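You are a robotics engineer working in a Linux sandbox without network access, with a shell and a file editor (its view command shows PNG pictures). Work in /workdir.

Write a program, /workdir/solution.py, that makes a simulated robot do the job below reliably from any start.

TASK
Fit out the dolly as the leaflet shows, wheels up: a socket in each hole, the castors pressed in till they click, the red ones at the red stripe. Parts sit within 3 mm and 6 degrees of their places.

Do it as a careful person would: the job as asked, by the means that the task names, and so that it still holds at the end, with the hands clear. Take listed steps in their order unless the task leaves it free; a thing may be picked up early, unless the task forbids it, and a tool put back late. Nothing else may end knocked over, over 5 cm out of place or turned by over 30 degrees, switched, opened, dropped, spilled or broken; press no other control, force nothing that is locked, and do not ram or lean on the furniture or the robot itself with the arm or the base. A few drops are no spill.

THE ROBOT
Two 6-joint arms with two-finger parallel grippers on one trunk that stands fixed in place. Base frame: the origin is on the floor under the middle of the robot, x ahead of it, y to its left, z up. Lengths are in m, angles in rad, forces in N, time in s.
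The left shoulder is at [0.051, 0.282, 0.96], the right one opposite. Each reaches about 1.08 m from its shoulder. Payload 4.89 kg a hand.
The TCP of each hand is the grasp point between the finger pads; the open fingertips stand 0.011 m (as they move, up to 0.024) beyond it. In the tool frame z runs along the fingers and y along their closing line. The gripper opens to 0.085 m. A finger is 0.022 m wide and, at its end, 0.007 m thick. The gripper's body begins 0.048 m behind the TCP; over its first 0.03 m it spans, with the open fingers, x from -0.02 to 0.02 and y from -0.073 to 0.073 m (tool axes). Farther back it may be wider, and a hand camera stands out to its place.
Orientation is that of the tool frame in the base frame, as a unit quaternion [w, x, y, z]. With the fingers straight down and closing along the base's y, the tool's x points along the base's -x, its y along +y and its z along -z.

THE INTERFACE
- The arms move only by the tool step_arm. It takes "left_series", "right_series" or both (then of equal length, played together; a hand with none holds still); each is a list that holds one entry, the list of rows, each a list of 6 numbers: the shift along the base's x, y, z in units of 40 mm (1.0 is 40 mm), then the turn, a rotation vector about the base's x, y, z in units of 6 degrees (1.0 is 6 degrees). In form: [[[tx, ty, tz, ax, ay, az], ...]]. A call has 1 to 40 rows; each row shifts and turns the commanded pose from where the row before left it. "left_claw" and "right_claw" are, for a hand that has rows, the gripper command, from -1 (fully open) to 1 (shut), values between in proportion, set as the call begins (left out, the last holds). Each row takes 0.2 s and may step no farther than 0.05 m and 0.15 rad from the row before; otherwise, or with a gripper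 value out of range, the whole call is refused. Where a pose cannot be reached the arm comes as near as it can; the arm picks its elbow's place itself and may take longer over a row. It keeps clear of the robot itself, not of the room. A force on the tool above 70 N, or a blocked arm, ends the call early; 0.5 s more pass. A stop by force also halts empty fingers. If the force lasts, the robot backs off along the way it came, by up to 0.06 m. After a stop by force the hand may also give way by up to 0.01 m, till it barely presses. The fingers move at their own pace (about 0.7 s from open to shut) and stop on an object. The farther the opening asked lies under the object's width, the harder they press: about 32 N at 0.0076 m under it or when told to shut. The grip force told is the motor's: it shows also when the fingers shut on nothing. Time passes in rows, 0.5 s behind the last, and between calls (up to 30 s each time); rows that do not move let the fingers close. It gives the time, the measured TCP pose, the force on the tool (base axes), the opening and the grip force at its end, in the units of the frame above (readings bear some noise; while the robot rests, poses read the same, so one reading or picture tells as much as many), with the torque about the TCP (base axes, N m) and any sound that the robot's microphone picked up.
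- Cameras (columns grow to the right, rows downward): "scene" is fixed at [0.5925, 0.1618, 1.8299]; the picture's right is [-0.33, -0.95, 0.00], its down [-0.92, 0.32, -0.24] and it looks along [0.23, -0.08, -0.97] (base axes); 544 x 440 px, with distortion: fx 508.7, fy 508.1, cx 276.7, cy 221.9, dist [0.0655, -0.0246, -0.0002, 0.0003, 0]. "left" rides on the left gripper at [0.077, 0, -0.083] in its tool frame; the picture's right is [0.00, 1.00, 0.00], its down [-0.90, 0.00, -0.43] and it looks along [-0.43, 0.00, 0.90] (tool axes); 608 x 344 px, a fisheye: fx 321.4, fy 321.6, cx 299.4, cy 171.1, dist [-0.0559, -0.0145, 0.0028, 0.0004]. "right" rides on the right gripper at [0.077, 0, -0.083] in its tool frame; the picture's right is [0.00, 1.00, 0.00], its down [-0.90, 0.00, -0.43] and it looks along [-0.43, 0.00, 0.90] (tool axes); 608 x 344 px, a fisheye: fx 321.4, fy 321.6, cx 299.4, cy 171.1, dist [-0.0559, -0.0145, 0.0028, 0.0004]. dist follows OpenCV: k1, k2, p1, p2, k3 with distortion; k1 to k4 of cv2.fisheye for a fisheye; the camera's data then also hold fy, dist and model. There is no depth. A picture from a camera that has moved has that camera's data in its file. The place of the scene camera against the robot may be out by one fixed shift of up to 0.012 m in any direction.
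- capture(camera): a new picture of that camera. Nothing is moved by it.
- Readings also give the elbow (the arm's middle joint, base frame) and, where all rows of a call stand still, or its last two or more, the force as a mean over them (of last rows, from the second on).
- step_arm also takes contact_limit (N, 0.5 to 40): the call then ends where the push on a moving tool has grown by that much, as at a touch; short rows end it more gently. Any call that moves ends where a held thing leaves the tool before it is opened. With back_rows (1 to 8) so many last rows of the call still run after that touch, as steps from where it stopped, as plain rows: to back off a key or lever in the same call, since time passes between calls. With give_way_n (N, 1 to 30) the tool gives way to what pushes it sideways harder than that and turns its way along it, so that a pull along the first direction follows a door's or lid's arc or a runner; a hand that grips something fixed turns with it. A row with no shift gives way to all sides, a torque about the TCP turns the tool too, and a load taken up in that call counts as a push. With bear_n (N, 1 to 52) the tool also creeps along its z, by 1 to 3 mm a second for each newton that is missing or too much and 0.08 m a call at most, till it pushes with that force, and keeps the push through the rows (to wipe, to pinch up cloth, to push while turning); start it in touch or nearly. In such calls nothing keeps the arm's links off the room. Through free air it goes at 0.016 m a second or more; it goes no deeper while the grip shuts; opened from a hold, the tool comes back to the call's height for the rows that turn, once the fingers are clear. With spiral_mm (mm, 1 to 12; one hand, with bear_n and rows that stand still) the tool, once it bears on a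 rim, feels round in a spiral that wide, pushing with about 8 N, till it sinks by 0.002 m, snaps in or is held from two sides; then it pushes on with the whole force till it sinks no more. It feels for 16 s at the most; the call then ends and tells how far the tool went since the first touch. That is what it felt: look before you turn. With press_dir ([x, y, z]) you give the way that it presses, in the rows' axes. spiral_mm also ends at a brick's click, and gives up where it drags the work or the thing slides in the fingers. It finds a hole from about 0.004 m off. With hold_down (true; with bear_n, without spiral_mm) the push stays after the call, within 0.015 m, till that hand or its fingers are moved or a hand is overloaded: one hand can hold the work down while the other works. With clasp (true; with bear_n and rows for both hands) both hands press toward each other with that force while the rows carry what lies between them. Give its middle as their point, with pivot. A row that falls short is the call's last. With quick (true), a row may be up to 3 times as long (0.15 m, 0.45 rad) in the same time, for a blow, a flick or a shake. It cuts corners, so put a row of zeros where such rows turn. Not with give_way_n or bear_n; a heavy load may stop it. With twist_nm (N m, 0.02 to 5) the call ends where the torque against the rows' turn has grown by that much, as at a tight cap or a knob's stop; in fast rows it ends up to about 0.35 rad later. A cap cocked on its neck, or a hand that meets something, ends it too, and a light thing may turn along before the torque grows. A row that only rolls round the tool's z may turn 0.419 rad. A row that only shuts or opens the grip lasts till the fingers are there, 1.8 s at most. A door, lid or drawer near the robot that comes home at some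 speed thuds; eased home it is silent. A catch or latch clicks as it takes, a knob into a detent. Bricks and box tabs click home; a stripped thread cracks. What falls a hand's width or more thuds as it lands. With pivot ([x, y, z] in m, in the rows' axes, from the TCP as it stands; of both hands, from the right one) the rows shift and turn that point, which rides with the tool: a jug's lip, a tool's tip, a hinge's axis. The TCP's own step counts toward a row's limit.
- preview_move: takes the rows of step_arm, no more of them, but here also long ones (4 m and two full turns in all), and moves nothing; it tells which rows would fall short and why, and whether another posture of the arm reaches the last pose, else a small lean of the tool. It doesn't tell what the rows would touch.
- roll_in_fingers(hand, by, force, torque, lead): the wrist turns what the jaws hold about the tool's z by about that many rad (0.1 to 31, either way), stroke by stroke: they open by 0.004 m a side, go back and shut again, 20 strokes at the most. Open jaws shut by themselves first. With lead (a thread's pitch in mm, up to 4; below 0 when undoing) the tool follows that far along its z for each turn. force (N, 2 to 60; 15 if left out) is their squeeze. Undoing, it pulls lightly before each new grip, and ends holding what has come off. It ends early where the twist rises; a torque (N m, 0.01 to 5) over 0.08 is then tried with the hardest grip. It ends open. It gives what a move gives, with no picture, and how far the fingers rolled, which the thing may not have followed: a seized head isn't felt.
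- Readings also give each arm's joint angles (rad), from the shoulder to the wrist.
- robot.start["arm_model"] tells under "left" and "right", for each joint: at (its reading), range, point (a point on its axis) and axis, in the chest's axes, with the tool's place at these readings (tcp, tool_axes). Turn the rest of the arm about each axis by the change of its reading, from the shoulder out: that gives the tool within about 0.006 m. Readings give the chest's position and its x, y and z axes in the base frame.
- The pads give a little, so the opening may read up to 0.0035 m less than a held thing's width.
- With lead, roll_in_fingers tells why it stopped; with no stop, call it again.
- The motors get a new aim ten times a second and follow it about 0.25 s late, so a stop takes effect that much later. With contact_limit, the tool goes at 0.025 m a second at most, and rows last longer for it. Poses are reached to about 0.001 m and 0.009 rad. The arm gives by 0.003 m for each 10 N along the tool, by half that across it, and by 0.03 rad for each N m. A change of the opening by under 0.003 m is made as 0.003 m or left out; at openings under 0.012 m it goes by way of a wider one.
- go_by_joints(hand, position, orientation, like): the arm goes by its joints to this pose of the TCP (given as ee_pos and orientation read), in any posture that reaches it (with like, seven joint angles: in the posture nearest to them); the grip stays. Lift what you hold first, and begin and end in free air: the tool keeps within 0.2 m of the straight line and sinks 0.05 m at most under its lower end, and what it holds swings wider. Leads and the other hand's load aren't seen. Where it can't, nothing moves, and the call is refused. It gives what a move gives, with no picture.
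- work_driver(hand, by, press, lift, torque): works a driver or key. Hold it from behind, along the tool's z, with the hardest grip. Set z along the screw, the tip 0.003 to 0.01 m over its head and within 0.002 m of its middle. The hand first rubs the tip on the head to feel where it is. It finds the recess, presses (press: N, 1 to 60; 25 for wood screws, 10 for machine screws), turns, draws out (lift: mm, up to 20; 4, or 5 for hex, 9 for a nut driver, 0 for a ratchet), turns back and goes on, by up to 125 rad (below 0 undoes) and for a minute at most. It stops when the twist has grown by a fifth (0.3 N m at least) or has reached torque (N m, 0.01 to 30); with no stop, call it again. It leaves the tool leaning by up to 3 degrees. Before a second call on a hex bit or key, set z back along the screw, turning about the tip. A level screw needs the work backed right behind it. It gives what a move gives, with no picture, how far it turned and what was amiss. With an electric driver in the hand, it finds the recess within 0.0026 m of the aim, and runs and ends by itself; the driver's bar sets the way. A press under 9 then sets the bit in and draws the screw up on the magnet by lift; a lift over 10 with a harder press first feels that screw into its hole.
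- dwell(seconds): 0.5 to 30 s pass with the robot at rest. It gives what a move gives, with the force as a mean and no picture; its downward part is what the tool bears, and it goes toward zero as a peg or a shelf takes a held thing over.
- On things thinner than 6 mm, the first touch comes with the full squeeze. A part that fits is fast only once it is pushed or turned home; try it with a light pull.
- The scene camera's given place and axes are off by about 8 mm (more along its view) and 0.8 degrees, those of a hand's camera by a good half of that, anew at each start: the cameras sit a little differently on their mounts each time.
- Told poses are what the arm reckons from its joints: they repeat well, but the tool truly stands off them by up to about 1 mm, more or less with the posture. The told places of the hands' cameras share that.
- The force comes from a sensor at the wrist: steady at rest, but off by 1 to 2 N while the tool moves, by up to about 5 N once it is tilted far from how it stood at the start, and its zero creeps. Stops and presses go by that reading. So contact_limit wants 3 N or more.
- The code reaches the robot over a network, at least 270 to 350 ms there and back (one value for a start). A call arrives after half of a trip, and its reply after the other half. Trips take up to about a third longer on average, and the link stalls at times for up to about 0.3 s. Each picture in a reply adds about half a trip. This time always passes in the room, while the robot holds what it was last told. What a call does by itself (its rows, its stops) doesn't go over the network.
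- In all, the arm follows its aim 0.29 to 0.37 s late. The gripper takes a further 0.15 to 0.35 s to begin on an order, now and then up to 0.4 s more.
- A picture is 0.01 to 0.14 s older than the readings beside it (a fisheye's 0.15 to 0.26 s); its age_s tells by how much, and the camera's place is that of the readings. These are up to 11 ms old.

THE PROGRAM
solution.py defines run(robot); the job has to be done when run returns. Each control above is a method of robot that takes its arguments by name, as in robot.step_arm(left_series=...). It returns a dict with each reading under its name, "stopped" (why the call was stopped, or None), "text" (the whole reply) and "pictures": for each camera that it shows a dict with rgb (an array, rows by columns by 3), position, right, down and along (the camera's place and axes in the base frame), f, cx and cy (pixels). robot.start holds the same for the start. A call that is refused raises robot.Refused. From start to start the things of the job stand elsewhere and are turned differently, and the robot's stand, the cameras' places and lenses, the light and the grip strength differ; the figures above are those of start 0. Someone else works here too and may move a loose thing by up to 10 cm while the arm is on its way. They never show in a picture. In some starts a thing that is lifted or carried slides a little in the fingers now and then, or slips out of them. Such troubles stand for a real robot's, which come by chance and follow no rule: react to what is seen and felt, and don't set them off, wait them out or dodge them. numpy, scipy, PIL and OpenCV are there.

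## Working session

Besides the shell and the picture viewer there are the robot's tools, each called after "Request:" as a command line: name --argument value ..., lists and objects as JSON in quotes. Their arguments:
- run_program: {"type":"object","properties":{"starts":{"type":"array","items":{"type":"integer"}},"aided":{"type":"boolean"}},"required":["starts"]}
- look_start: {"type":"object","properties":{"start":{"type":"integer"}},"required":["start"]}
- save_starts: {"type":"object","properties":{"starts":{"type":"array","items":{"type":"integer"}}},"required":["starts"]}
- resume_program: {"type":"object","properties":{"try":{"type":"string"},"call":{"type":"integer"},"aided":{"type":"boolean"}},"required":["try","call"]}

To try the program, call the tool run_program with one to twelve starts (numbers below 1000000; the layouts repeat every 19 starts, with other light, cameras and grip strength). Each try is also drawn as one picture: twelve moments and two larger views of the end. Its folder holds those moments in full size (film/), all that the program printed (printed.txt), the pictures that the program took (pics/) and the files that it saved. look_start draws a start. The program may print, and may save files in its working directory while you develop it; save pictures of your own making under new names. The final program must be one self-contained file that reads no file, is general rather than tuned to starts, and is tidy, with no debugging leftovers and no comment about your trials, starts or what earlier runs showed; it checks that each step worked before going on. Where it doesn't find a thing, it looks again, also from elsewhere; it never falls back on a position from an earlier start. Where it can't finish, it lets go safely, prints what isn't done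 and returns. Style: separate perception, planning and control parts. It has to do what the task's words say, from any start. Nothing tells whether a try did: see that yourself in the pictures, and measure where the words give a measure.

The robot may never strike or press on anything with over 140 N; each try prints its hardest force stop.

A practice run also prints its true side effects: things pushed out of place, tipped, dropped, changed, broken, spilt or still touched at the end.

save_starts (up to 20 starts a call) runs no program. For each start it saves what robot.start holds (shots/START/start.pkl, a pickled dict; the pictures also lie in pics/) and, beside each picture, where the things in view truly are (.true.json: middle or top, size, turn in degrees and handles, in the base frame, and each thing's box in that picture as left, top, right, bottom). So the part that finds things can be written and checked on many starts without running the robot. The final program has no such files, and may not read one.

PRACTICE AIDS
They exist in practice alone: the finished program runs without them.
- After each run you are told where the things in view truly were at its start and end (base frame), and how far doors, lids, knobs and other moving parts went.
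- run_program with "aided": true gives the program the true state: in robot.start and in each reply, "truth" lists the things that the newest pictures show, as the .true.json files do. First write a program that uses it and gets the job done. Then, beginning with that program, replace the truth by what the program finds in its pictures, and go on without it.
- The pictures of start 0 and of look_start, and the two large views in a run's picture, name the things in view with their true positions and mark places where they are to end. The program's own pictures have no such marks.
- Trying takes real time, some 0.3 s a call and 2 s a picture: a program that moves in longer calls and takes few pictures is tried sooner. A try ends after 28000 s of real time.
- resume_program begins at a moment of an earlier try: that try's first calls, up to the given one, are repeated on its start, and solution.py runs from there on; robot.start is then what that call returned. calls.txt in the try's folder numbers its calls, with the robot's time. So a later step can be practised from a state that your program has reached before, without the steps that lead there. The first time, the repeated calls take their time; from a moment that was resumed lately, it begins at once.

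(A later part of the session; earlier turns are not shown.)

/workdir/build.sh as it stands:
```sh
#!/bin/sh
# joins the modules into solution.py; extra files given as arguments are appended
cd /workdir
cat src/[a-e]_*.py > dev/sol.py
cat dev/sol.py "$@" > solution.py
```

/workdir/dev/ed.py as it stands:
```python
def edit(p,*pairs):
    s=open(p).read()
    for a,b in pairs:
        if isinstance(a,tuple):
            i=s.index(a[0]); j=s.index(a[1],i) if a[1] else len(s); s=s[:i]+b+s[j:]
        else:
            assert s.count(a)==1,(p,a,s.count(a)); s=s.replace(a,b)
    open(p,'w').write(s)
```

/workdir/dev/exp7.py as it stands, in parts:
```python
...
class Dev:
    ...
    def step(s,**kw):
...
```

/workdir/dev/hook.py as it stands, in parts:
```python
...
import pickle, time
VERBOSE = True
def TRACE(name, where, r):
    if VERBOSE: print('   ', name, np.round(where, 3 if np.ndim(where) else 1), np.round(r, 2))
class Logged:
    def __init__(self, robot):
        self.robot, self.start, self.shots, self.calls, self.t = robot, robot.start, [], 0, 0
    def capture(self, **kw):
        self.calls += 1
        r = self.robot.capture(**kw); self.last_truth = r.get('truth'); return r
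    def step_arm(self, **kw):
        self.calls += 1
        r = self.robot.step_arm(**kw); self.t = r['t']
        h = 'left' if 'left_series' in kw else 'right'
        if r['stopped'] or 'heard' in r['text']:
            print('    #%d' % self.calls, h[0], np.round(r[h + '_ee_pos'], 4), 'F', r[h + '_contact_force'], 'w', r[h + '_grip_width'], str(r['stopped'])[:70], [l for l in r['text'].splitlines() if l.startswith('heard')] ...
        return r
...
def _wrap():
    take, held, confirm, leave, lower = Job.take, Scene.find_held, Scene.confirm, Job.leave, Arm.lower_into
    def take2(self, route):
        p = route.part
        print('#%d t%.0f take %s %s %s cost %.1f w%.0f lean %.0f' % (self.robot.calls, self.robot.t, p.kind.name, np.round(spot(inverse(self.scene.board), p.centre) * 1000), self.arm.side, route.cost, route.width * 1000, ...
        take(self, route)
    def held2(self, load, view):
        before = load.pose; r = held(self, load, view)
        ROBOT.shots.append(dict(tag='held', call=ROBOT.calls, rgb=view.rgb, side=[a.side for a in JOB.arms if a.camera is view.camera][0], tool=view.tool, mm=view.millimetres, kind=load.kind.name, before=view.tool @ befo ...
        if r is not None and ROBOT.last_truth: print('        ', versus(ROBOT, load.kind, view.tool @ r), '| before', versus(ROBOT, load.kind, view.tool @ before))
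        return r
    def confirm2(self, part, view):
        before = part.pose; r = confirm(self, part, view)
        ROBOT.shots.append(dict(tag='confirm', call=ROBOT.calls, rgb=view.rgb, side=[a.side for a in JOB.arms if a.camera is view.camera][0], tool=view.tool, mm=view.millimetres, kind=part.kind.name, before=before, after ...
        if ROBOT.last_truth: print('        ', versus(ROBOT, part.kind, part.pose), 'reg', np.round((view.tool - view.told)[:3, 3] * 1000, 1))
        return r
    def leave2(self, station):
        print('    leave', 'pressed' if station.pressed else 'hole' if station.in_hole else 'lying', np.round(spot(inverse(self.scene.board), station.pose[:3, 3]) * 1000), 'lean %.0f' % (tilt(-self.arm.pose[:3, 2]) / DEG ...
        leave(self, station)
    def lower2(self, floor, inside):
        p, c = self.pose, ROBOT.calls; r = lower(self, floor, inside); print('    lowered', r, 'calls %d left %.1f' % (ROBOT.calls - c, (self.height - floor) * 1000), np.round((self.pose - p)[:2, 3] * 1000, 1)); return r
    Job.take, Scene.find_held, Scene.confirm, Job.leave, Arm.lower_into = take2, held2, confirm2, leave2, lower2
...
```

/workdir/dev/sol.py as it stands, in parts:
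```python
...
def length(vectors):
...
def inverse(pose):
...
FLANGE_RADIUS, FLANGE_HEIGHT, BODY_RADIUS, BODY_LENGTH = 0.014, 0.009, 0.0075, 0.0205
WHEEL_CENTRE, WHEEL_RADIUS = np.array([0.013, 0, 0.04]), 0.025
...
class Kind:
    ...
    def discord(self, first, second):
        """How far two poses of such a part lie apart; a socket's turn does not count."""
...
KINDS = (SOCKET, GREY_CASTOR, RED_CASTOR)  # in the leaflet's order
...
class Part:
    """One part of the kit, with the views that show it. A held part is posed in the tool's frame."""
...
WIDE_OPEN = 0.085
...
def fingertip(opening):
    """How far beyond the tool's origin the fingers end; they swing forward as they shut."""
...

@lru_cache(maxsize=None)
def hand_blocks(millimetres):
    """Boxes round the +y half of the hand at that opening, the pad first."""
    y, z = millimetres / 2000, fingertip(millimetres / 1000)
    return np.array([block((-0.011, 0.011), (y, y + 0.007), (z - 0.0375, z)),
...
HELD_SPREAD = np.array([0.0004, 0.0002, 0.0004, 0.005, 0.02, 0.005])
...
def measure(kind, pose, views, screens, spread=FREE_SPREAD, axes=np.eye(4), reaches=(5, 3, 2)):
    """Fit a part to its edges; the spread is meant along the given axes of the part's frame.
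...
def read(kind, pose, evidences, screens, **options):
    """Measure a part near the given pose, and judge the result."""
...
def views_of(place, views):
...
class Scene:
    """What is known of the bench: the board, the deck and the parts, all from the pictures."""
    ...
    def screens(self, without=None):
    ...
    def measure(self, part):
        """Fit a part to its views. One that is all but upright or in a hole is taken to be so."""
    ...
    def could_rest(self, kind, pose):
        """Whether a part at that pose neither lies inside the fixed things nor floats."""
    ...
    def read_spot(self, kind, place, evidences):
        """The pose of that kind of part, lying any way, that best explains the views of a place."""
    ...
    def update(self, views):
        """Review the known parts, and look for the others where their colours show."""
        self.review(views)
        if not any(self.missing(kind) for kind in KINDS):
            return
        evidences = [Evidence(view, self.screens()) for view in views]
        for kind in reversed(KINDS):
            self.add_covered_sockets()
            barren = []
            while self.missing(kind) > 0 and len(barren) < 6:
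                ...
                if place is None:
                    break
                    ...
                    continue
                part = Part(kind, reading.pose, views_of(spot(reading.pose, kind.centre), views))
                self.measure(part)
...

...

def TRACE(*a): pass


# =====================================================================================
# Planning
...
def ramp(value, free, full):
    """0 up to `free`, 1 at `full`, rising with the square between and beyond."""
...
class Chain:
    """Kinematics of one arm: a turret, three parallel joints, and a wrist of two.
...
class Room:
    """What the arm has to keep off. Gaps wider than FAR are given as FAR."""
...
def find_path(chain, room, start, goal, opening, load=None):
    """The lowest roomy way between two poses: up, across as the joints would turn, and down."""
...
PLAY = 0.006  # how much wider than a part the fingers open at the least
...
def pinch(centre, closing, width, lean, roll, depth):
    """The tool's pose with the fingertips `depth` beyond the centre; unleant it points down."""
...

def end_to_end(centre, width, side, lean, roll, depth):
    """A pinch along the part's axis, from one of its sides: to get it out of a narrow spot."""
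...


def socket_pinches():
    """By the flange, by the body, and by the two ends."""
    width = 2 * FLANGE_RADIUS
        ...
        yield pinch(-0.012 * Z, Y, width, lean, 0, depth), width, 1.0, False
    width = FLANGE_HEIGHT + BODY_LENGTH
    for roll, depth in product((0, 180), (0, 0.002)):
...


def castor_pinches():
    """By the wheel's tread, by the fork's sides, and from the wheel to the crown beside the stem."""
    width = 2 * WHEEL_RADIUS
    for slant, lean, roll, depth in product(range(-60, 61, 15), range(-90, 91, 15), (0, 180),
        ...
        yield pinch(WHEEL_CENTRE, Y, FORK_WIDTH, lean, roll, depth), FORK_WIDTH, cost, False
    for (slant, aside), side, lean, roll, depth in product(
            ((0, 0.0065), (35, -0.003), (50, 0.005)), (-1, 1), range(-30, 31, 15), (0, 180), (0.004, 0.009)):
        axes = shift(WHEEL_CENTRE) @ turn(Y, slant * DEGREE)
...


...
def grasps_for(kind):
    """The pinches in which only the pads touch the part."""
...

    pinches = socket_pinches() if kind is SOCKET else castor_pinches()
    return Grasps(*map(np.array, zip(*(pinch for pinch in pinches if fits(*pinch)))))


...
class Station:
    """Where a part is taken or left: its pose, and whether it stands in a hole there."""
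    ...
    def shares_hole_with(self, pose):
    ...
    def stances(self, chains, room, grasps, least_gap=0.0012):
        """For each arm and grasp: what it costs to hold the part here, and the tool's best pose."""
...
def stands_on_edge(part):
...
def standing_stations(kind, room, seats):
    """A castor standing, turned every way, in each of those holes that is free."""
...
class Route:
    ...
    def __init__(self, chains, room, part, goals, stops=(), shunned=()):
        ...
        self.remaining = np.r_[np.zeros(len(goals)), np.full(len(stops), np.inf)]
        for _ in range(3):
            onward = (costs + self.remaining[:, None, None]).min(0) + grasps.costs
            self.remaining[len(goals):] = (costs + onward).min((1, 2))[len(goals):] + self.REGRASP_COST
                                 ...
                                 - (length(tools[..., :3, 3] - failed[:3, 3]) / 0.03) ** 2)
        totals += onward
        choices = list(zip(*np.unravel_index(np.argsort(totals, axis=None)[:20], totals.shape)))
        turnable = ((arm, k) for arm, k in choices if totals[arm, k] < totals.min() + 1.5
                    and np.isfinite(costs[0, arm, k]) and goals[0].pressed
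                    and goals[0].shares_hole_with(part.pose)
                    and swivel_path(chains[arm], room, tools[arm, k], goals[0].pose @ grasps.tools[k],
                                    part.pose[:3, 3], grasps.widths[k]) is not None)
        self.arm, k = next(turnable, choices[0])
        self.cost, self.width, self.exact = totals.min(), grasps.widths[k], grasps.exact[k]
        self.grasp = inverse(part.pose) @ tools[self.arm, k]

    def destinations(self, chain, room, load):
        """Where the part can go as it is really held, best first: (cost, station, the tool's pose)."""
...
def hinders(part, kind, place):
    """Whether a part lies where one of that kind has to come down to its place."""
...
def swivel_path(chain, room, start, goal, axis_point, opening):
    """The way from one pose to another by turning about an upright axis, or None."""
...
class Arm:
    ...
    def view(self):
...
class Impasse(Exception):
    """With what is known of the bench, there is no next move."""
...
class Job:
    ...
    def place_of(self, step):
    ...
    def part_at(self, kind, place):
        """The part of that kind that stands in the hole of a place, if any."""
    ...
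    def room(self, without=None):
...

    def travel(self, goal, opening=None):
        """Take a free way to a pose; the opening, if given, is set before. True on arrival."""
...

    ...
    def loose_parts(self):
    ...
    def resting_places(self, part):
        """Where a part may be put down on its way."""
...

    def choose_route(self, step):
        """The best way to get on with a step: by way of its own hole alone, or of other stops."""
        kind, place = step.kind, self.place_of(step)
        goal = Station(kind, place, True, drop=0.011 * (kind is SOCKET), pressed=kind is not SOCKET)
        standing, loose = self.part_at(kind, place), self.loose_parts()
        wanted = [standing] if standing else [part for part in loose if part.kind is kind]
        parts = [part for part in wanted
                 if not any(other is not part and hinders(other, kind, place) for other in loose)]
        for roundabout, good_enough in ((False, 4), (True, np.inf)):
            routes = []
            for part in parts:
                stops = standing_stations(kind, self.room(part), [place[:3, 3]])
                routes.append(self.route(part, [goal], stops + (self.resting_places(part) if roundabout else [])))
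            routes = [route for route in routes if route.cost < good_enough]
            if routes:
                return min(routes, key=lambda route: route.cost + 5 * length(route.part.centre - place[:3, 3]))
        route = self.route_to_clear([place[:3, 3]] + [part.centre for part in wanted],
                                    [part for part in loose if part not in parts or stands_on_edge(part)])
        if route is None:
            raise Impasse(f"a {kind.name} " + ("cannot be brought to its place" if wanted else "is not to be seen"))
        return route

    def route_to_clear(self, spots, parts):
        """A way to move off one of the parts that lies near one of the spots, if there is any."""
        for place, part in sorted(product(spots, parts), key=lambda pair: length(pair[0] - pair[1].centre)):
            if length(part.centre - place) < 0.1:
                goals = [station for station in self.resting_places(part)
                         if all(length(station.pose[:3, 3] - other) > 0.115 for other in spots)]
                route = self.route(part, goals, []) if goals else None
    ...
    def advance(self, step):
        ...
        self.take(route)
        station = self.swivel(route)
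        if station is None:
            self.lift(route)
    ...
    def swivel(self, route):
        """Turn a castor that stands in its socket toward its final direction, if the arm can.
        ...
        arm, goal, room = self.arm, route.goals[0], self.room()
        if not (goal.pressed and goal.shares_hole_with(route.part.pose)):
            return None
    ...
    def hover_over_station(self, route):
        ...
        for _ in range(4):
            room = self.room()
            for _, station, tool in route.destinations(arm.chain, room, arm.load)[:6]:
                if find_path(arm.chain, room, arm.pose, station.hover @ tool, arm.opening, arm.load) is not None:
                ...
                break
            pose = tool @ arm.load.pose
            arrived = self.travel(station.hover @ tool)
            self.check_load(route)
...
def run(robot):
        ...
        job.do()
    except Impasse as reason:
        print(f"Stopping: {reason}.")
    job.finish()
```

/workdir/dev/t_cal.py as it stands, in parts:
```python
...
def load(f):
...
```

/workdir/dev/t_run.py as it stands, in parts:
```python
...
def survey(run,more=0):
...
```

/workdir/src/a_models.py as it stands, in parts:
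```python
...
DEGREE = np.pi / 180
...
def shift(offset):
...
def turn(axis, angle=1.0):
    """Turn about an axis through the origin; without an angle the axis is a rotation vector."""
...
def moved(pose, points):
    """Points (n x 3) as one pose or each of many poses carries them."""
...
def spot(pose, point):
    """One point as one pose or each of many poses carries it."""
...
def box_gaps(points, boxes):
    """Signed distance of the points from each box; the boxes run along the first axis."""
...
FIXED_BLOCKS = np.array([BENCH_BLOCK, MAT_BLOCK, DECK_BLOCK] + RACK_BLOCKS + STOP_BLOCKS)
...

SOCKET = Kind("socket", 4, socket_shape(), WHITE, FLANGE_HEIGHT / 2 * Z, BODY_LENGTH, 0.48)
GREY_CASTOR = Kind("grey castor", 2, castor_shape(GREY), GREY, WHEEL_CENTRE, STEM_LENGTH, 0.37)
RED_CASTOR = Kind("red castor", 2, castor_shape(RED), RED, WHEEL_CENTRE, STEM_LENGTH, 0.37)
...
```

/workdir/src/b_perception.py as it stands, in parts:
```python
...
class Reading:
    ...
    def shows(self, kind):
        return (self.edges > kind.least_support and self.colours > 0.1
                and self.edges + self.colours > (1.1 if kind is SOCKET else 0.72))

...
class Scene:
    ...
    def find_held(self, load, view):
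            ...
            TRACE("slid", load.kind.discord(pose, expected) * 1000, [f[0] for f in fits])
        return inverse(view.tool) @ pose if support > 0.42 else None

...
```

```bash
cd /workdir; sed -i 's/(1.1 if kind is SOCKET else 0.72)/(0.95 if kind is SOCKET else 0.72)/; s/pose if support > 0.42 else None/pose if support > 0.4 else None/' src/b_perception.py; sed -i 's/BODY_LENGTH, 0.48)/BODY_LENGTH, 0.42)/' src/a_models.py; ./build.sh dev/hook.py; cd dev; cat > t_mc.py <<'E'
from t_col import *
from multiprocessing import Pool
s,d,cams,V,T=load('/workdir/runs/010_start72/survey.pkl'); chains=[Chain(d['start'],h) for h in ('left','right')]
def one(seed):
    R=np.random.default_rng(seed); B=shift((*DECKS[R.integers(19)],0.752))@turn(Z,-np.pi/2); room=Room(B,[])
    name,kind,att=[('stand',SOCKET,np.eye(4)),('lie',SOCKET,turn(X,72*DEGREE)),('flip',SOCKET,turn(X,np.pi)),('grey',GREY_CASTOR,turn(X,R.choice([-1,1])*np.pi/2)),('red',RED_CASTOR,turn(X,R.choice([-1,1])*np.pi/2))][seed%5]
    while True:
        p=shift((R.choice([-1,1])*R.uniform(.12,.45),R.uniform(-.17,.17),0))@turn(Z,R.uniform(0,7))@att@shift(-kind.shape.middle)
        pts=moved(p,kind.shape.skin); p=shift(-pts[:,2].min()*Z)@p; pts=moved(p,kind.shape.skin)
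        if box_gaps(pts,FIXED_BLOCKS[2:]).min()>0.0002: break
    G=grasps_for(kind); cost,_=Station(kind,B@p).stances(chains,room,G); ok=np.isfinite(cost).any(0)
    return name,ok.sum(),(ok&G.exact).sum(),spot(p,kind.shape.middle),np.degrees(np.arctan2(p[1,2],p[0,2])),box_gaps(pts,FIXED_BLOCKS[2:]).min(),B[:2,3]
if __name__=='__main__':
    with Pool(2) as P: res=P.map(one,range(int(sys.argv[1])))
    for n in ('stand','lie','flip','grey','red'):
        r=[x for x in res if x[0]==n]; bad=[x for x in r if x[1]==0]
        print(n,len(r),'none',len(bad),'inexact only',sum(x[1]>0 and x[2]==0 for x in r))
        print('   ',' '.join('(%d,%d a%d g%d|%.2f)'%(*x[3][:2]*1000,x[4],x[5]*1000,x[6][0]) for x in bad[:24]))
E
time OMP_NUM_THREADS=1 python t_mc.py 2000
```

```text
stand 400 none 0 inexact only 0
    
lie 400 none 21 inexact only 23
    (345,75 a-58 g4|0.91) (-158,-43 a-114 g0|0.81) (268,34 a-94 g6|0.81) (170,-31 a131 g5|0.81) (-179,167 a-147 g59|0.81) (166,36 a-144 g1|0.81) (166,17 a142 g0|0.81) (258,20 a-104 g4|0.81) (169,74 a-92 g2|0.81) (275,169 a-1 g85|0.91) (178,163 a133 g56|0.85) (-265,5 a134 g2|0.81) (-270,83 a-80 g5|0.81) (200,161 a159 g63|0.91) (170,-20 a-129 g4|0.91) (-267,38 a132 g0|0.81) (219,161 a-7 g76|0.81) (-167,13 a-48 g2|0.81) (264,45 a42 g2|0.81) (-270,15 a-59 g3|0.81) (170,74 a-72 g3|0.81)
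flip 400 none 0 inexact only 400
    
grey 400 none 16 inexact only 31
    (229,147 a132 g36|0.81) (-208,164 a178 g48|0.85) (122,160 a3 g23|0.81) (123,142 a1 g6|0.85) (-358,149 a113 g37|0.91) (-383,103 a44 g37|0.91) (248,130 a111 g20|0.91) (-153,152 a12 g19|0.91) (191,164 a124 g49|0.81) (218,153 a92 g39|0.81) (-170,151 a7 g22|0.81) (-122,157 a74 g7|0.81) (-224,135 a106 g19|0.81) (194,139 a97 g23|0.81) (241,127 a59 g13|0.81) (-410,119 a152 g46|0.91)
red 400 none 11 inexact only 52
    (257,161 a134 g47|0.81) (170,166 a25 g48|0.85) (123,159 a120 g7|0.85) (-182,165 a95 g26|0.81) (-184,155 a68 g33|0.81) (231,165 a130 g69|0.85) (211,157 a44 g42|0.81) (213,169 a94 g52|0.81) (130,144 a-137 g1|0.81) (-155,152 a158 g10|0.81) (149,168 a104 g14|0.85)
real	0m34.684s
user	0m54.972s
sys	0m11.629s
```

```bash
cd /workdir; cat > /tmp/e4.py <<'E'
import sys; sys.path.insert(0,'dev')
from ed import edit
edit('src/c_planning.py',
(('def end_to_end(','def socket_pinches'),
'''def slanted_pinches(kind):
    """Across a lying part at any slant from its axis, to get it out of a narrow spot.

    Off the firm slants the part may turn between the pads, and is then taken anew.
    """
    if kind is SOCKET:
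        firm, middle, sides, depths = [(0, 0)], -0.005 * Z, (1,), (0, 0.004)
    else:
        firm, middle, sides, depths = [(0, 0.0065), (35, -0.003), (50, 0.005)], WHEEL_CENTRE, (1, -1), (0.004, 0.009)
    slants = firm + [(slant, 0) for slant in range(-75, 76, 15) if slant]
    for (slant, aside), side, lean, roll, depth in product(slants, sides, range(-45, 46, 15), (0, 180), depths):
        tool = (shift(middle) @ turn(Y, slant * DEGREE) @ shift(aside * X) @ turn(X, side * np.pi / 2)
                @ pinch(0 * Z, Y, WIDE_OPEN, lean, roll, depth))
        x, y, z = moved(inverse(tool), kind.shape.edge_points).T
        spanned = y[(np.abs(x) < 0.0115) & (z < fingertip(WIDE_OPEN))]
        width = round(np.ptp(spanned), 3)
        if width < WIDE_OPEN - PLAY:
            tool = tool @ shift((0, spanned.min() + width / 2, fingertip(WIDE_OPEN) - fingertip(width)))
            cost = (0.7 if (slant, aside) in firm else 4) + ramp(-depth, -depths[1], 0) + ramp(abs(lean), 30, 45)
            yield tool, width, cost, False


'''),
('"""By the flange, by the body, and by the two ends."""','"""By the flange and by the body."""'),
(('    width = FLANGE_HEIGHT + BODY_LENGTH','\n\ndef castor_pinches'),''),
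('''"""By the wheel's tread, by the fork's sides, and from the wheel to the crown beside the stem."""''','''"""By the wheel's tread and by the fork's sides."""'''),
(('    for (slant, aside), side, lean, roll, depth in product(\n            ((0, 0.0065)','\n\n@lru_cache(maxsize=None)\ndef grasps_for'),''),
('''    pinches = socket_pinches() if kind is SOCKET else castor_pinches()
''','''    pinches = [*(socket_pinches() if kind is SOCKET else castor_pinches()), *slanted_pinches(kind)]
'''))
E
python /tmp/e4.py; ./build.sh dev/hook.py; cd dev; python - <<'E'
from sol import *
for k in KINDS:
    G=grasps_for(k); print(k.name,len(G.widths),'firm',dict(zip(*[a.tolist() for a in np.unique((G.widths[~G.exact&(G.costs<4)]*1000).round().astype(int),return_counts=True)])),'slanted',(G.costs>=4).sum(),len(np.unique(G.widths)))
E
time OMP_NUM_THREADS=1 python t_mc.py 2000
```

```text
socket 402 firm {15: 22, 30: 28} slanted 276 12
grey castor 1097 firm {32: 90, 65: 40, 71: 56, 72: 48, 78: 8} slanted 399 16
red castor 889 firm {32: 78, 65: 40, 71: 56, 72: 48, 78: 8} slanted 411 15
stand 400 none 0 inexact only 0
    
lie 400 none 0 inexact only 44
    
flip 400 none 0 inexact only 400
    
grey 400 none 5 inexact only 42
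    (-208,164 a178 g48|0.85) (-153,152 a12 g19|0.91) (191,164 a124 g49|0.81) (218,153 a92 g39|0.81) (-122,157 a74 g7|0.81)
red 400 none 6 inexact only 57
    (170,166 a25 g48|0.85) (-182,165 a95 g26|0.81) (-184,155 a68 g33|0.81) (231,165 a130 g69|0.85) (213,169 a94 g52|0.81) (149,168 a104 g14|0.85)
real	1m14.932s
user	2m5.281s
sys	0m21.549s
```

```bash
cd /workdir/dev; time OMP_NUM_THREADS=1 python t_plan2.py | sed 's/ l[0-9]*>[0-9]*//g'
```

```text
0 6s gL c0.0|gL c1.9*|gL c0.0|rR c2.9*|rL c0.9|rR c1.8*|rR c0.0
1 11s gL c4.5*|gL c2.8*|gL c0.6|gL c3.7*|gL c0.2|rR c3.5*|rR c1.0|rR c3.1*|rR c0.0
2 4s gL c0.0|gL c2.2*|gL c0.0|rR c3.3*|rR c0.9|rR c3.3*|rR c0.0
4 17s gL c3.8*|gL c0.1|gL c5.7 w65~|gL c1.8*|gL c0.0|rR c4.9~|rL c2.1*|rR c0.1|rR c5.7 w72~|rR c1.8*|rR c0.0
6 10s gL c2.0*|gL c0.1|gL c1.9*|gL c0.0|rR c2.2*|rR c0.3|rR c5.3~|rL c1.8*|rR c0.0
8 10s gL c0.0|gL c5.7 w71~|gL c1.8*|gL c0.0|rR c0.1|rR c2.0*|rR c0.0
11 19s gL c2.5*|gL c0.0|gL c5.8 w72~|gL c1.8*|gL c0.0|rR c0.0|rR c5.7 w65~|rR c1.8*|rR c0.0
12 7s gL c0.0|gL c2.7*|gL c0.0|rR c2.5*|rR c0.1|rR c2.6*|rR c0.1
14 13s gL c2.0*|gL c0.1|gL c6.8 w32~|gR c1.3|rR c2.2*|rR c0.4|rR c1.5
15 13s gL c0.1|gL c2.0*|gL c0.0|rR c5.5 w72~|rR c1.3|rR c5.8 w72~|rR c1.8*|rR c0.0
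16 6s gL c0.0|gL c1.8*|gL c0.0|rR c0.1|rR c1.9*|rR c0.0
real	1m55.963s
user	1m51.223s
sys	0m4.635s
```

```bash
cd /workdir; cat > /tmp/e5.py <<'E'
import sys,re; sys.path.insert(0,'dev')
from ed import edit
s=open('src/b_perception.py').read()
s=s.replace('\n\ndef TRACE(*a): pass\n','').replace('\n\ndef TRACE(*a): pass','')
s=re.sub(r' *TRACE\(.*\n','',s).rstrip('\n')+'\n'
open('src/b_perception.py','w').write(s)
edit('src/b_perception.py',
('Part(kind, reading.pose, views_of(spot(reading.pose, kind.centre), views))','Part(kind, reading.pose, near)'))
edit('src/e_job.py',('except Impasse as reason:\n        print(f"Stopping','except (Impasse, robot.Refused) as reason:\n        print(f"Stopping'))
edit('dev/hook.py',
(('VERBOSE = True','class Logged'),''),
('''    Job.take, Scene.find_held,''','''    still, read_spot = Scene.is_still_there, Scene.read_spot
    def still2(self, part, views, spread):
        pose, shown, borne = measure(part.kind, part.pose, views, self.screens(without=part), spread, reaches=(6, 3, 2))
        print('    still', part.kind.name, '%.1f %.2f' % (part.kind.discord(pose, part.pose) * 1000, borne.sum() / (shown.sum() + 5)))
        return still(self, part, views, spread)
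    def read2(self, kind, place, evidences):
        r = read_spot(self, kind, place, evidences)
        print('   ', kind.name, np.round(spot(inverse(self.board), place), 3), '%.2f %.2f' % (r.edges, r.colours), 'rests' * bool(self.could_rest(kind, r.pose)))
        return r
    Scene.is_still_there, Scene.read_spot = still2, read2
    Job.take, Scene.find_held,'''),
('''        if r is not None and ROBOT.last_truth:''','''        if r is not None:
            _, shown, borne = measure(load.kind, view.tool @ r, [view], [], HELD_SPREAD, reaches=(2,))
            print('    held %.1f %.2f' % (load.kind.discord(r, before) * 1000, borne.sum() / (shown.sum() + 15)))
        if r is not None and ROBOT.last_truth:'''))
E
python /tmp/e5.py; ./build.sh dev/hook.py; grep -n TRACE solution.py; python -m pyflakes dev/sol.py 2>&1 | head; python -m pycodestyle --version; awk 'length>100' dev/sol.py | wc -l; awk 'length>110 {print FILENAME":"FNR": "$0}' src/*.py
```

```text
python3.13: No module named pyflakes
65
src/c_planning.py:226:         firm, middle, sides, depths = [(0, 0.0065), (35, -0.003), (50, 0.005)], WHEEL_CENTRE, (1, -1), (0.004, 0.009)
src/c_planning.py:228:     for (slant, aside), side, lean, roll, depth in product(slants, sides, range(-45, 46, 15), (0, 180), depths):
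src/c_planning.py:236:             cost = (0.7 if (slant, aside) in firm else 4) + ramp(-depth, -depths[1], 0) + ramp(abs(lean), 30, 45)
src/e_job.py:227:                 routes.append(self.route(part, [goal], stops + (self.resting_places(part) if roundabout else [])))
src/e_job.py:230:                 return min(routes, key=lambda route: route.cost + 5 * length(route.part.centre - place[:3, 3]))
src/e_job.py:234:             raise Impasse(f"a {kind.name} " + ("cannot be brought to its place" if wanted else "is not to be seen"))
src/e_job.py:322:             return swivel_path(arm.chain, room, arm.pose, wanted, spot(arm.drift, goal.pose[:3, 3]), arm.opening)
src/e_job.py:326:                         and (station is goal or cost < options[0][0] + 0.8) and way_to(station) is not None), None)
src/e_job.py:346:                 if find_path(arm.chain, room, arm.pose, station.hover @ tool, arm.opening, arm.load) is not None:
python3.13: No module named pycodestyle
```

```bash
cd /workdir; awk 'length>100 {print substr(FILENAME,5,1)":"FNR": "$0}' src/*.py | cut -c1-125 | grep -v "^[ce]:\(226\|228\|236\|227\|230\|234\|322\|326\|346\):"
```

```text
a:110:                for axis, values in enumerate(np.moveaxis(points, -1, 0).astype(np.float32, order="C")))
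a:251: BENCH_TOP = Shape([Solid(corners(block((-0.6, 0.55), (-0.2, 0.19), (-0.03, -0.012))), BENCH, spacing=1)])
a:284:               Solid(corners(block((-0.0136, 0.0157), (-0.0158, 0.0158), (0.009, 0.012))), STEEL, False)]
a:301:     least_support: float  # the share of its edges that shows at the least; steel mirrors its setting
a:317:     """One part of the kit, with the views that show it. A held part is posed in the tool's frame."""
b:158:             levers = pull[:, :, None] * np.c_[shape.edge_points[shown], np.ones(len(shown))][:, None]
b:240:             return board @ steps[0], board @ steps[0] @ inverse(board) @ deck @ steps[1], mounts, tools
b:264:             [view.hues[view.greenness[::2, ::2] > 0.9] for view in views if view.camera is camera]), 0)
b:271:     WOOD: [(0.7, (0.42, -0.2, 0.3), (0.035, 0.06, 0.17)), (0.3, (0.4, -0.2, -0.3), (0.05, 0.09, 0.35))],
b:273:     GREY: [(0.7, (0.21, 0.17, 0.18), (0.025, 0.03, 0.17)), (0.3, (0.21, 0.12, -0.25), (0.05, 0.06, 0.35))],
b:275:     STEEL: [(0.7, (0.22, 0.14, 0.35), (0.03, 0.04, 0.28)), (0.3, (0.24, 0.02, -0.2), (0.11, 0.11, 0.45))],
b:276:     WHITE: [(0.45, (0.22, 0.1, 0.72), (0.03, 0.03, 0.11)), (0.3, (0.23, 0.09, 0.3), (0.04, 0.05, 0.3)),
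b:278:     HOLE: [(0.5, (0.22, 0.1, -0.2), (0.04, 0.05, 0.4)), (0.5, (0.33, -0.2, -0.8), (0.17, 0.22, 0.45))],
b:279:     BENCH: [(0.9, (0.21, 0.13, 0.49), (0.02, 0.025, 0.07)), (0.1, (0.2, 0.13, 0.2), (0.025, 0.03, 0.2))],
b:280:     UNKNOWN: [(0.7, (0.23, 0.1, 0.5), (0.05, 0.08, 0.25)), (0.3, (0.35, 0, -0.3), (0.25, 0.2, 0.7))]}
b:362:         middle, round_about = (cv2.GaussianBlur(shown, (0, 0), (3.5 if kind is SOCKET else 6) * size)
b:418:     evidence, area = np.sum([e.rate(kind.shape, pose[None], None, True) for e in evidences], 0)[:, 0]
b:438:     """The poses to which a held part may have slid on the pads that best suit the picture's edges."""
b:440:     slides = np.array(list(product(np.arange(-0.018, 0.019, 0.0015), [0], np.arange(-0.018, 0.019, 0.0015))))
b:448:             along = view.camera.pixels(moved(to_camera, points + 1e-4 * shape.edge_tangents[shown])) - pixels
b:450:             marks = (sample(view.grain, pixels) * np.stack([y * y - x * x, -2 * x * y], -1)).sum((1, 2))
b:478:         return poses[np.argsort(-np.round((inverse(self.board) @ poses)[:, 1, 3], 1), kind="stable")]
b:532:             return max(readings, key=lambda reading: (self.could_rest(kind, reading.pose), reading.merit))
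b:546:         pose, shown, borne = measure(part.kind, part.pose, views, self.screens(without=part), spread,
b:560:         """Measure anew the known parts that the views should show, and forget those that are gone."""
b:587:                 reading = self.read_spot(kind, place, [each for each in evidences if each.view in near])
b:605:         """The pose in the tool's frame of the part between the fingers, or None if it is unclear."""
c:215:     return axes @ turn(Y, lean * DEGREE) @ turn(Z, roll * DEGREE) @ shift((depth - fingertip(width)) * Z)
c:229:         tool = (shift(middle) @ turn(Y, slant * DEGREE) @ shift(aside * X) @ turn(X, side * np.pi / 2)
c:235:             tool = tool @ shift((0, spanned.min() + width / 2, fingertip(WIDE_OPEN) - fingertip(width)))
c:314:             costs[:, chosen] = 80 * rises + stance_costs(chains, room, tools[chosen], width, least_gap)
c:324:         ground = self.pose[2, 3] if self.in_hole else moved(self.pose, self.kind.shape.skin)[:, 2].min()
c:335:               (up @ tools, width), (tools @ shift(-0.025 * Z), width + PLAY), (tools @ back, width + PLAY)]
c:366:     for ground, slope, roll, angle in product(free_spots(room)[:3], slopes, rolls, range(0, 360, 45)):
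c:395:             self.remaining[len(goals):] = (costs + onward).min((1, 2))[len(goals):] + self.REGRASP_COST
c:405:                     and swivel_path(chains[arm], room, tools[arm, k], goals[0].pose @ grasps.tools[k],
c:412:         """Where the part can go as it is really held, best first: (cost, station, the tool's pose)."""
c:418:                 options.append((costs[0, 0] + remaining + (not station.in_hole), station, tools[0, 0]))
c:419:         return sorted((option for option in options if np.isfinite(option[0])), key=lambda option: option[0])
c:441:         if gaps is not None and gaps.min() > 0.002 and np.isfinite(chain.strain(chain.joints(path))).all():
d:101:         return unit(sideways) * min(length(sideways) / self.STIFFNESS, 0.002) * (length(sideways) > 1.3)
d:111:         """Lower the load into a hole, down to the hand's height `floor`. True if it got below `inside`.
d:132:         """Press the load down, harder step by step. True if it clicks, or bears more than that takes."""
d:135:             if home or self.height < floor - 0.012 or not self.push(self.way_out(rest) / 2 - 0.003 * Z):
e:96:         for place, step in product([place for arm in self.arms for place in arm.heard("pop")], self.steps):
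e:123:         path = find_path(arm.chain, self.room(), arm.pose, goal, max(arm.opening, opening or 0), arm.load)
e:140:             if any(self.travel(pose) for pose in viewpoints(arm.chain, self.room(), target, *wish)[:5]):
e:147:         views = [View(Camera(picture), picture) for picture in self.robot.start["pictures"].values()]
e:191:         views = [self.look() for arm in self.arms_in_turn() for _ in self.visit(arm, SURVEY + WIDER_SURVEY)]
e:204:         fitted = [self.part_at(step.kind, self.place_of(step)) for step in self.steps if self.is_done(step)]
e:208:         return Route([arm.chain for arm in self.arms], self.room(part), part, goals, stops, self.shunned)
e:232:                                     [part for part in loose if part not in parts or stands_on_edge(part)])
e:239:         for place, part in sorted(product(spots, parts), key=lambda pair: length(pair[0] - pair[1].centre)):
e:325:         station = next((station for cost, station, _ in options if goal.shares_hole_with(station.pose)
e:333:             if abs(turn_between(arm.pose @ arm.load.pose, arm.drift @ station.pose)[2]) < 2 * DEGREE:
e:405:                 hover = shift(ground + 0.04 * Z - [*below.mean(0)[:2], below[:, 2].min()]) @ arm.pose
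```

```bash
cd /workdir; cat > /tmp/e6.py <<'E'
import sys,re; sys.path.insert(0,'dev')
from ed import edit
edit('src/c_planning.py',
(('def slanted_pinches(kind):','def socket_pinches'),
'''def pinch_across(kind, axes, lean, roll, depth):
    """A pinch round as much of the part as comes between the pads: the tool's pose and the width."""
    tool = axes @ pinch(0 * Z, Y, WIDE_OPEN, lean, roll, depth)
    x, y, z = moved(inverse(tool), kind.shape.edge_points).T
    spanned = y[(np.abs(x) < 0.0115) & (z < fingertip(WIDE_OPEN))]
    width = min(round(np.ptp(spanned), 3), WIDE_OPEN)
    return tool @ shift((0, spanned.min() + width / 2, fingertip(WIDE_OPEN) - fingertip(width))), width


def slanted_pinches(kind):
    """Across a lying part at any slant from its axis, to get it out of a narrow spot.

    Off the firm slants the part may turn between the pads, and is then taken anew.
    """
    if kind is SOCKET:
        middle, sides, depths, firm = -0.005 * Z, (90,), (0, 0.004), [(0, 0)]
    else:
        middle, sides, depths = WHEEL_CENTRE, (90, -90), (0.004, 0.009)
        firm = [(0, 0.0065), (35, -0.003), (50, 0.005)]  # from the wheel to the crown, past the stem
    slants = firm + [(slant, 0) for slant in range(-75, 76, 15) if slant]
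    for (slant, aside), side in product(slants, sides):
        axes = shift(middle) @ turn(Y, slant * DEGREE) @ shift(aside * X) @ turn(X, side * DEGREE)
        for lean, roll, depth in product(range(-45, 46, 15), (0, 180), depths):
            tool, width = pinch_across(kind, axes, lean, roll, depth)
            cost = ramp(-depth, -depths[1], 0) + ramp(abs(lean), 30, 45)
            if width < WIDE_OPEN - PLAY:
                yield tool, width, cost + (0.7 if (slant, aside) in firm else 4), False


'''),
(('        totals += onward\n','        self.cost, self.width'),
'''        totals += onward
        choices = list(zip(*np.unravel_index(np.argsort(totals, axis=None)[:20], totals.shape)))

        def can_swivel(arm, k):
            return (totals[arm, k] < totals.min() + 1.5 and np.isfinite(costs[0, arm, k])
                    and swivel_path(chains[arm], room, tools[arm, k], goals[0].pose @ grasps.tools[k],
                                    part.pose[:3, 3], grasps.widths[k]) is not None)

        self.in_socket = goals[0].pressed and goals[0].shares_hole_with(part.pose)
        self.arm, k = next((each for each in choices if self.in_socket and can_swivel(*each)), choices[0])
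'''))
edit('src/e_job.py',
(('    def choose_route(self, step):','    def route_to_clear'),
'''    def choose_route(self, step):
        """The best way to get on with a step, or else to make room for it."""
        kind, place = step.kind, self.place_of(step)
        standing, loose = self.part_at(kind, place), self.loose_parts()
        wanted = [standing] if standing else [part for part in loose if part.kind is kind]
        parts = [part for part in wanted
                 if not any(other is not part and hinders(other, kind, place) for other in loose)]
        awkward = [part for part in loose if part not in parts or stands_on_edge(part)]
        route = (self.route_to_place(place, parts, roundabout=False)
                 or self.route_to_place(place, parts, roundabout=True)
                 or self.route_to_clear([place[:3, 3]] + [part.centre for part in wanted], awkward))
        if route is None:
            trouble = "cannot be brought to its place" if wanted else "is not to be seen"
            raise Impasse(f"a {kind.name} {trouble}")
        return route

    def route_to_place(self, place, parts, roundabout):
        """A way for one of the parts: an easy one by its own hole alone, or any by other stops too."""
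        routes = []
        for part in parts:
            is_socket = part.kind is SOCKET
            goal = Station(part.kind, place, in_hole=True, drop=0.011 * is_socket, pressed=not is_socket)
            stops = standing_stations(part.kind, self.room(part), [place[:3, 3]])
            routes.append(self.route(part, [goal], stops + (self.resting_places(part) if roundabout else [])))
        return min((route for route in routes if route.cost < (np.inf if roundabout else 4)), default=None,
                   key=lambda route: route.cost + 5 * length(route.part.centre - place[:3, 3]))

'''),
('''        station = self.swivel(route)
''','''        station = self.swivel(route) if route.in_socket else None
'''),
(('''        if not (goal.pressed and goal.shares_hole_with(route.part.pose)):''','''        for _ in range(3):
            path = None'''),
'''        axis_point = spot(arm.drift, goal.pose[:3, 3])

        def way_to(station):
            wanted = arm.drift @ station.pose @ inverse(arm.load.pose)
            return swivel_path(arm.chain, room, arm.pose, wanted, axis_point, arm.opening)

        options = route.destinations(arm.chain, room, arm.load)
        stations = [station for cost, station, _ in options if goal.shares_hole_with(station.pose)
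                    and (station is goal or cost < options[0][0] + 0.8)]
        station = next((station for station in stations if way_to(station) is not None), None)
'''),
(('''            room = self.room()
            for _, station, tool in route.destinations''','''            pose = tool @ arm.load.pose
'''),
'''            options = route.destinations(arm.chain, self.room(), arm.load)[:6]
            station, tool = next(((station, tool) for _, station, tool in options
                                  if self.path_to(station.hover @ tool) is not None), (None, None))
            if station is None:
                break
'''),
('''    def travel(self, goal, opening=None):''','''    def path_to(self, goal, opening=None):
        arm = self.arm
        return find_path(arm.chain, self.room(), arm.pose, goal, max(arm.opening, opening or 0), arm.load)

    def travel(self, goal, opening=None):'''),
('''        path = find_path(arm.chain, self.room(), arm.pose, goal, max(arm.opening, opening or 0), arm.load)
        pace''','''        path = self.path_to(goal, opening)
        pace'''))
E
python /tmp/e6.py; ./build.sh dev/hook.py; awk 'length>110 {print FILENAME":"FNR": "$0}' src/*.py; cd dev; OMP_NUM_THREADS=1 python t_plan2.py 71 72| sed 's/ l[0-9]*>[0-9]*//g'; python - <<'E'
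import ast,re,collections
src=open('/workdir/dev/sol.py').read(); t=ast.parse(src)
words=collections.Counter(re.findall(r'[A-Za-z_][A-Za-z_0-9]*',src))
names={n.name for n in ast.walk(t) if isinstance(n,(ast.FunctionDef,ast.ClassDef))}|{n.id for n in ast.walk(t) if isinstance(n,ast.Name) and isinstance(n.ctx,ast.Store)}|{n.attr for n in ast.walk(t) if isinstance(n,ast.Attribute) and isinstance(n.ctx,ast.Store)}|{a.name for n in ast.walk(t) if isinstance(n,(ast.Import,ast.ImportFrom)) for a in n.names}
print('used once:',[n for n in names if words[n]<2])
for f in ast.walk(t):
    if isinstance(f,ast.FunctionDef):
        st={n.id for n in ast.walk(f) if isinstance(n,ast.Name) and isinstance(n.ctx,ast.Store)}|{a.arg for a in f.args.args}
        ld={n.id for n in ast.walk(f) if isinstance(n,ast.Name) and isinstance(n.ctx,ast.Load)}
        if st-ld-{'_','self'}: print(f.name,st-ld-{'_'})
E
```

```text
14 15s gL c2.0*|gL c0.1|gL c6.8 w32~|gR c1.3|rR c2.2*|rR c0.4|rR c1.5
15 16s gL c0.1|gL c2.0*|gL c0.0|rR c5.5 w72~|rR c1.3|rR c5.8 w72~|rR c1.8*|rR c0.0
used once: ['numpy']
```

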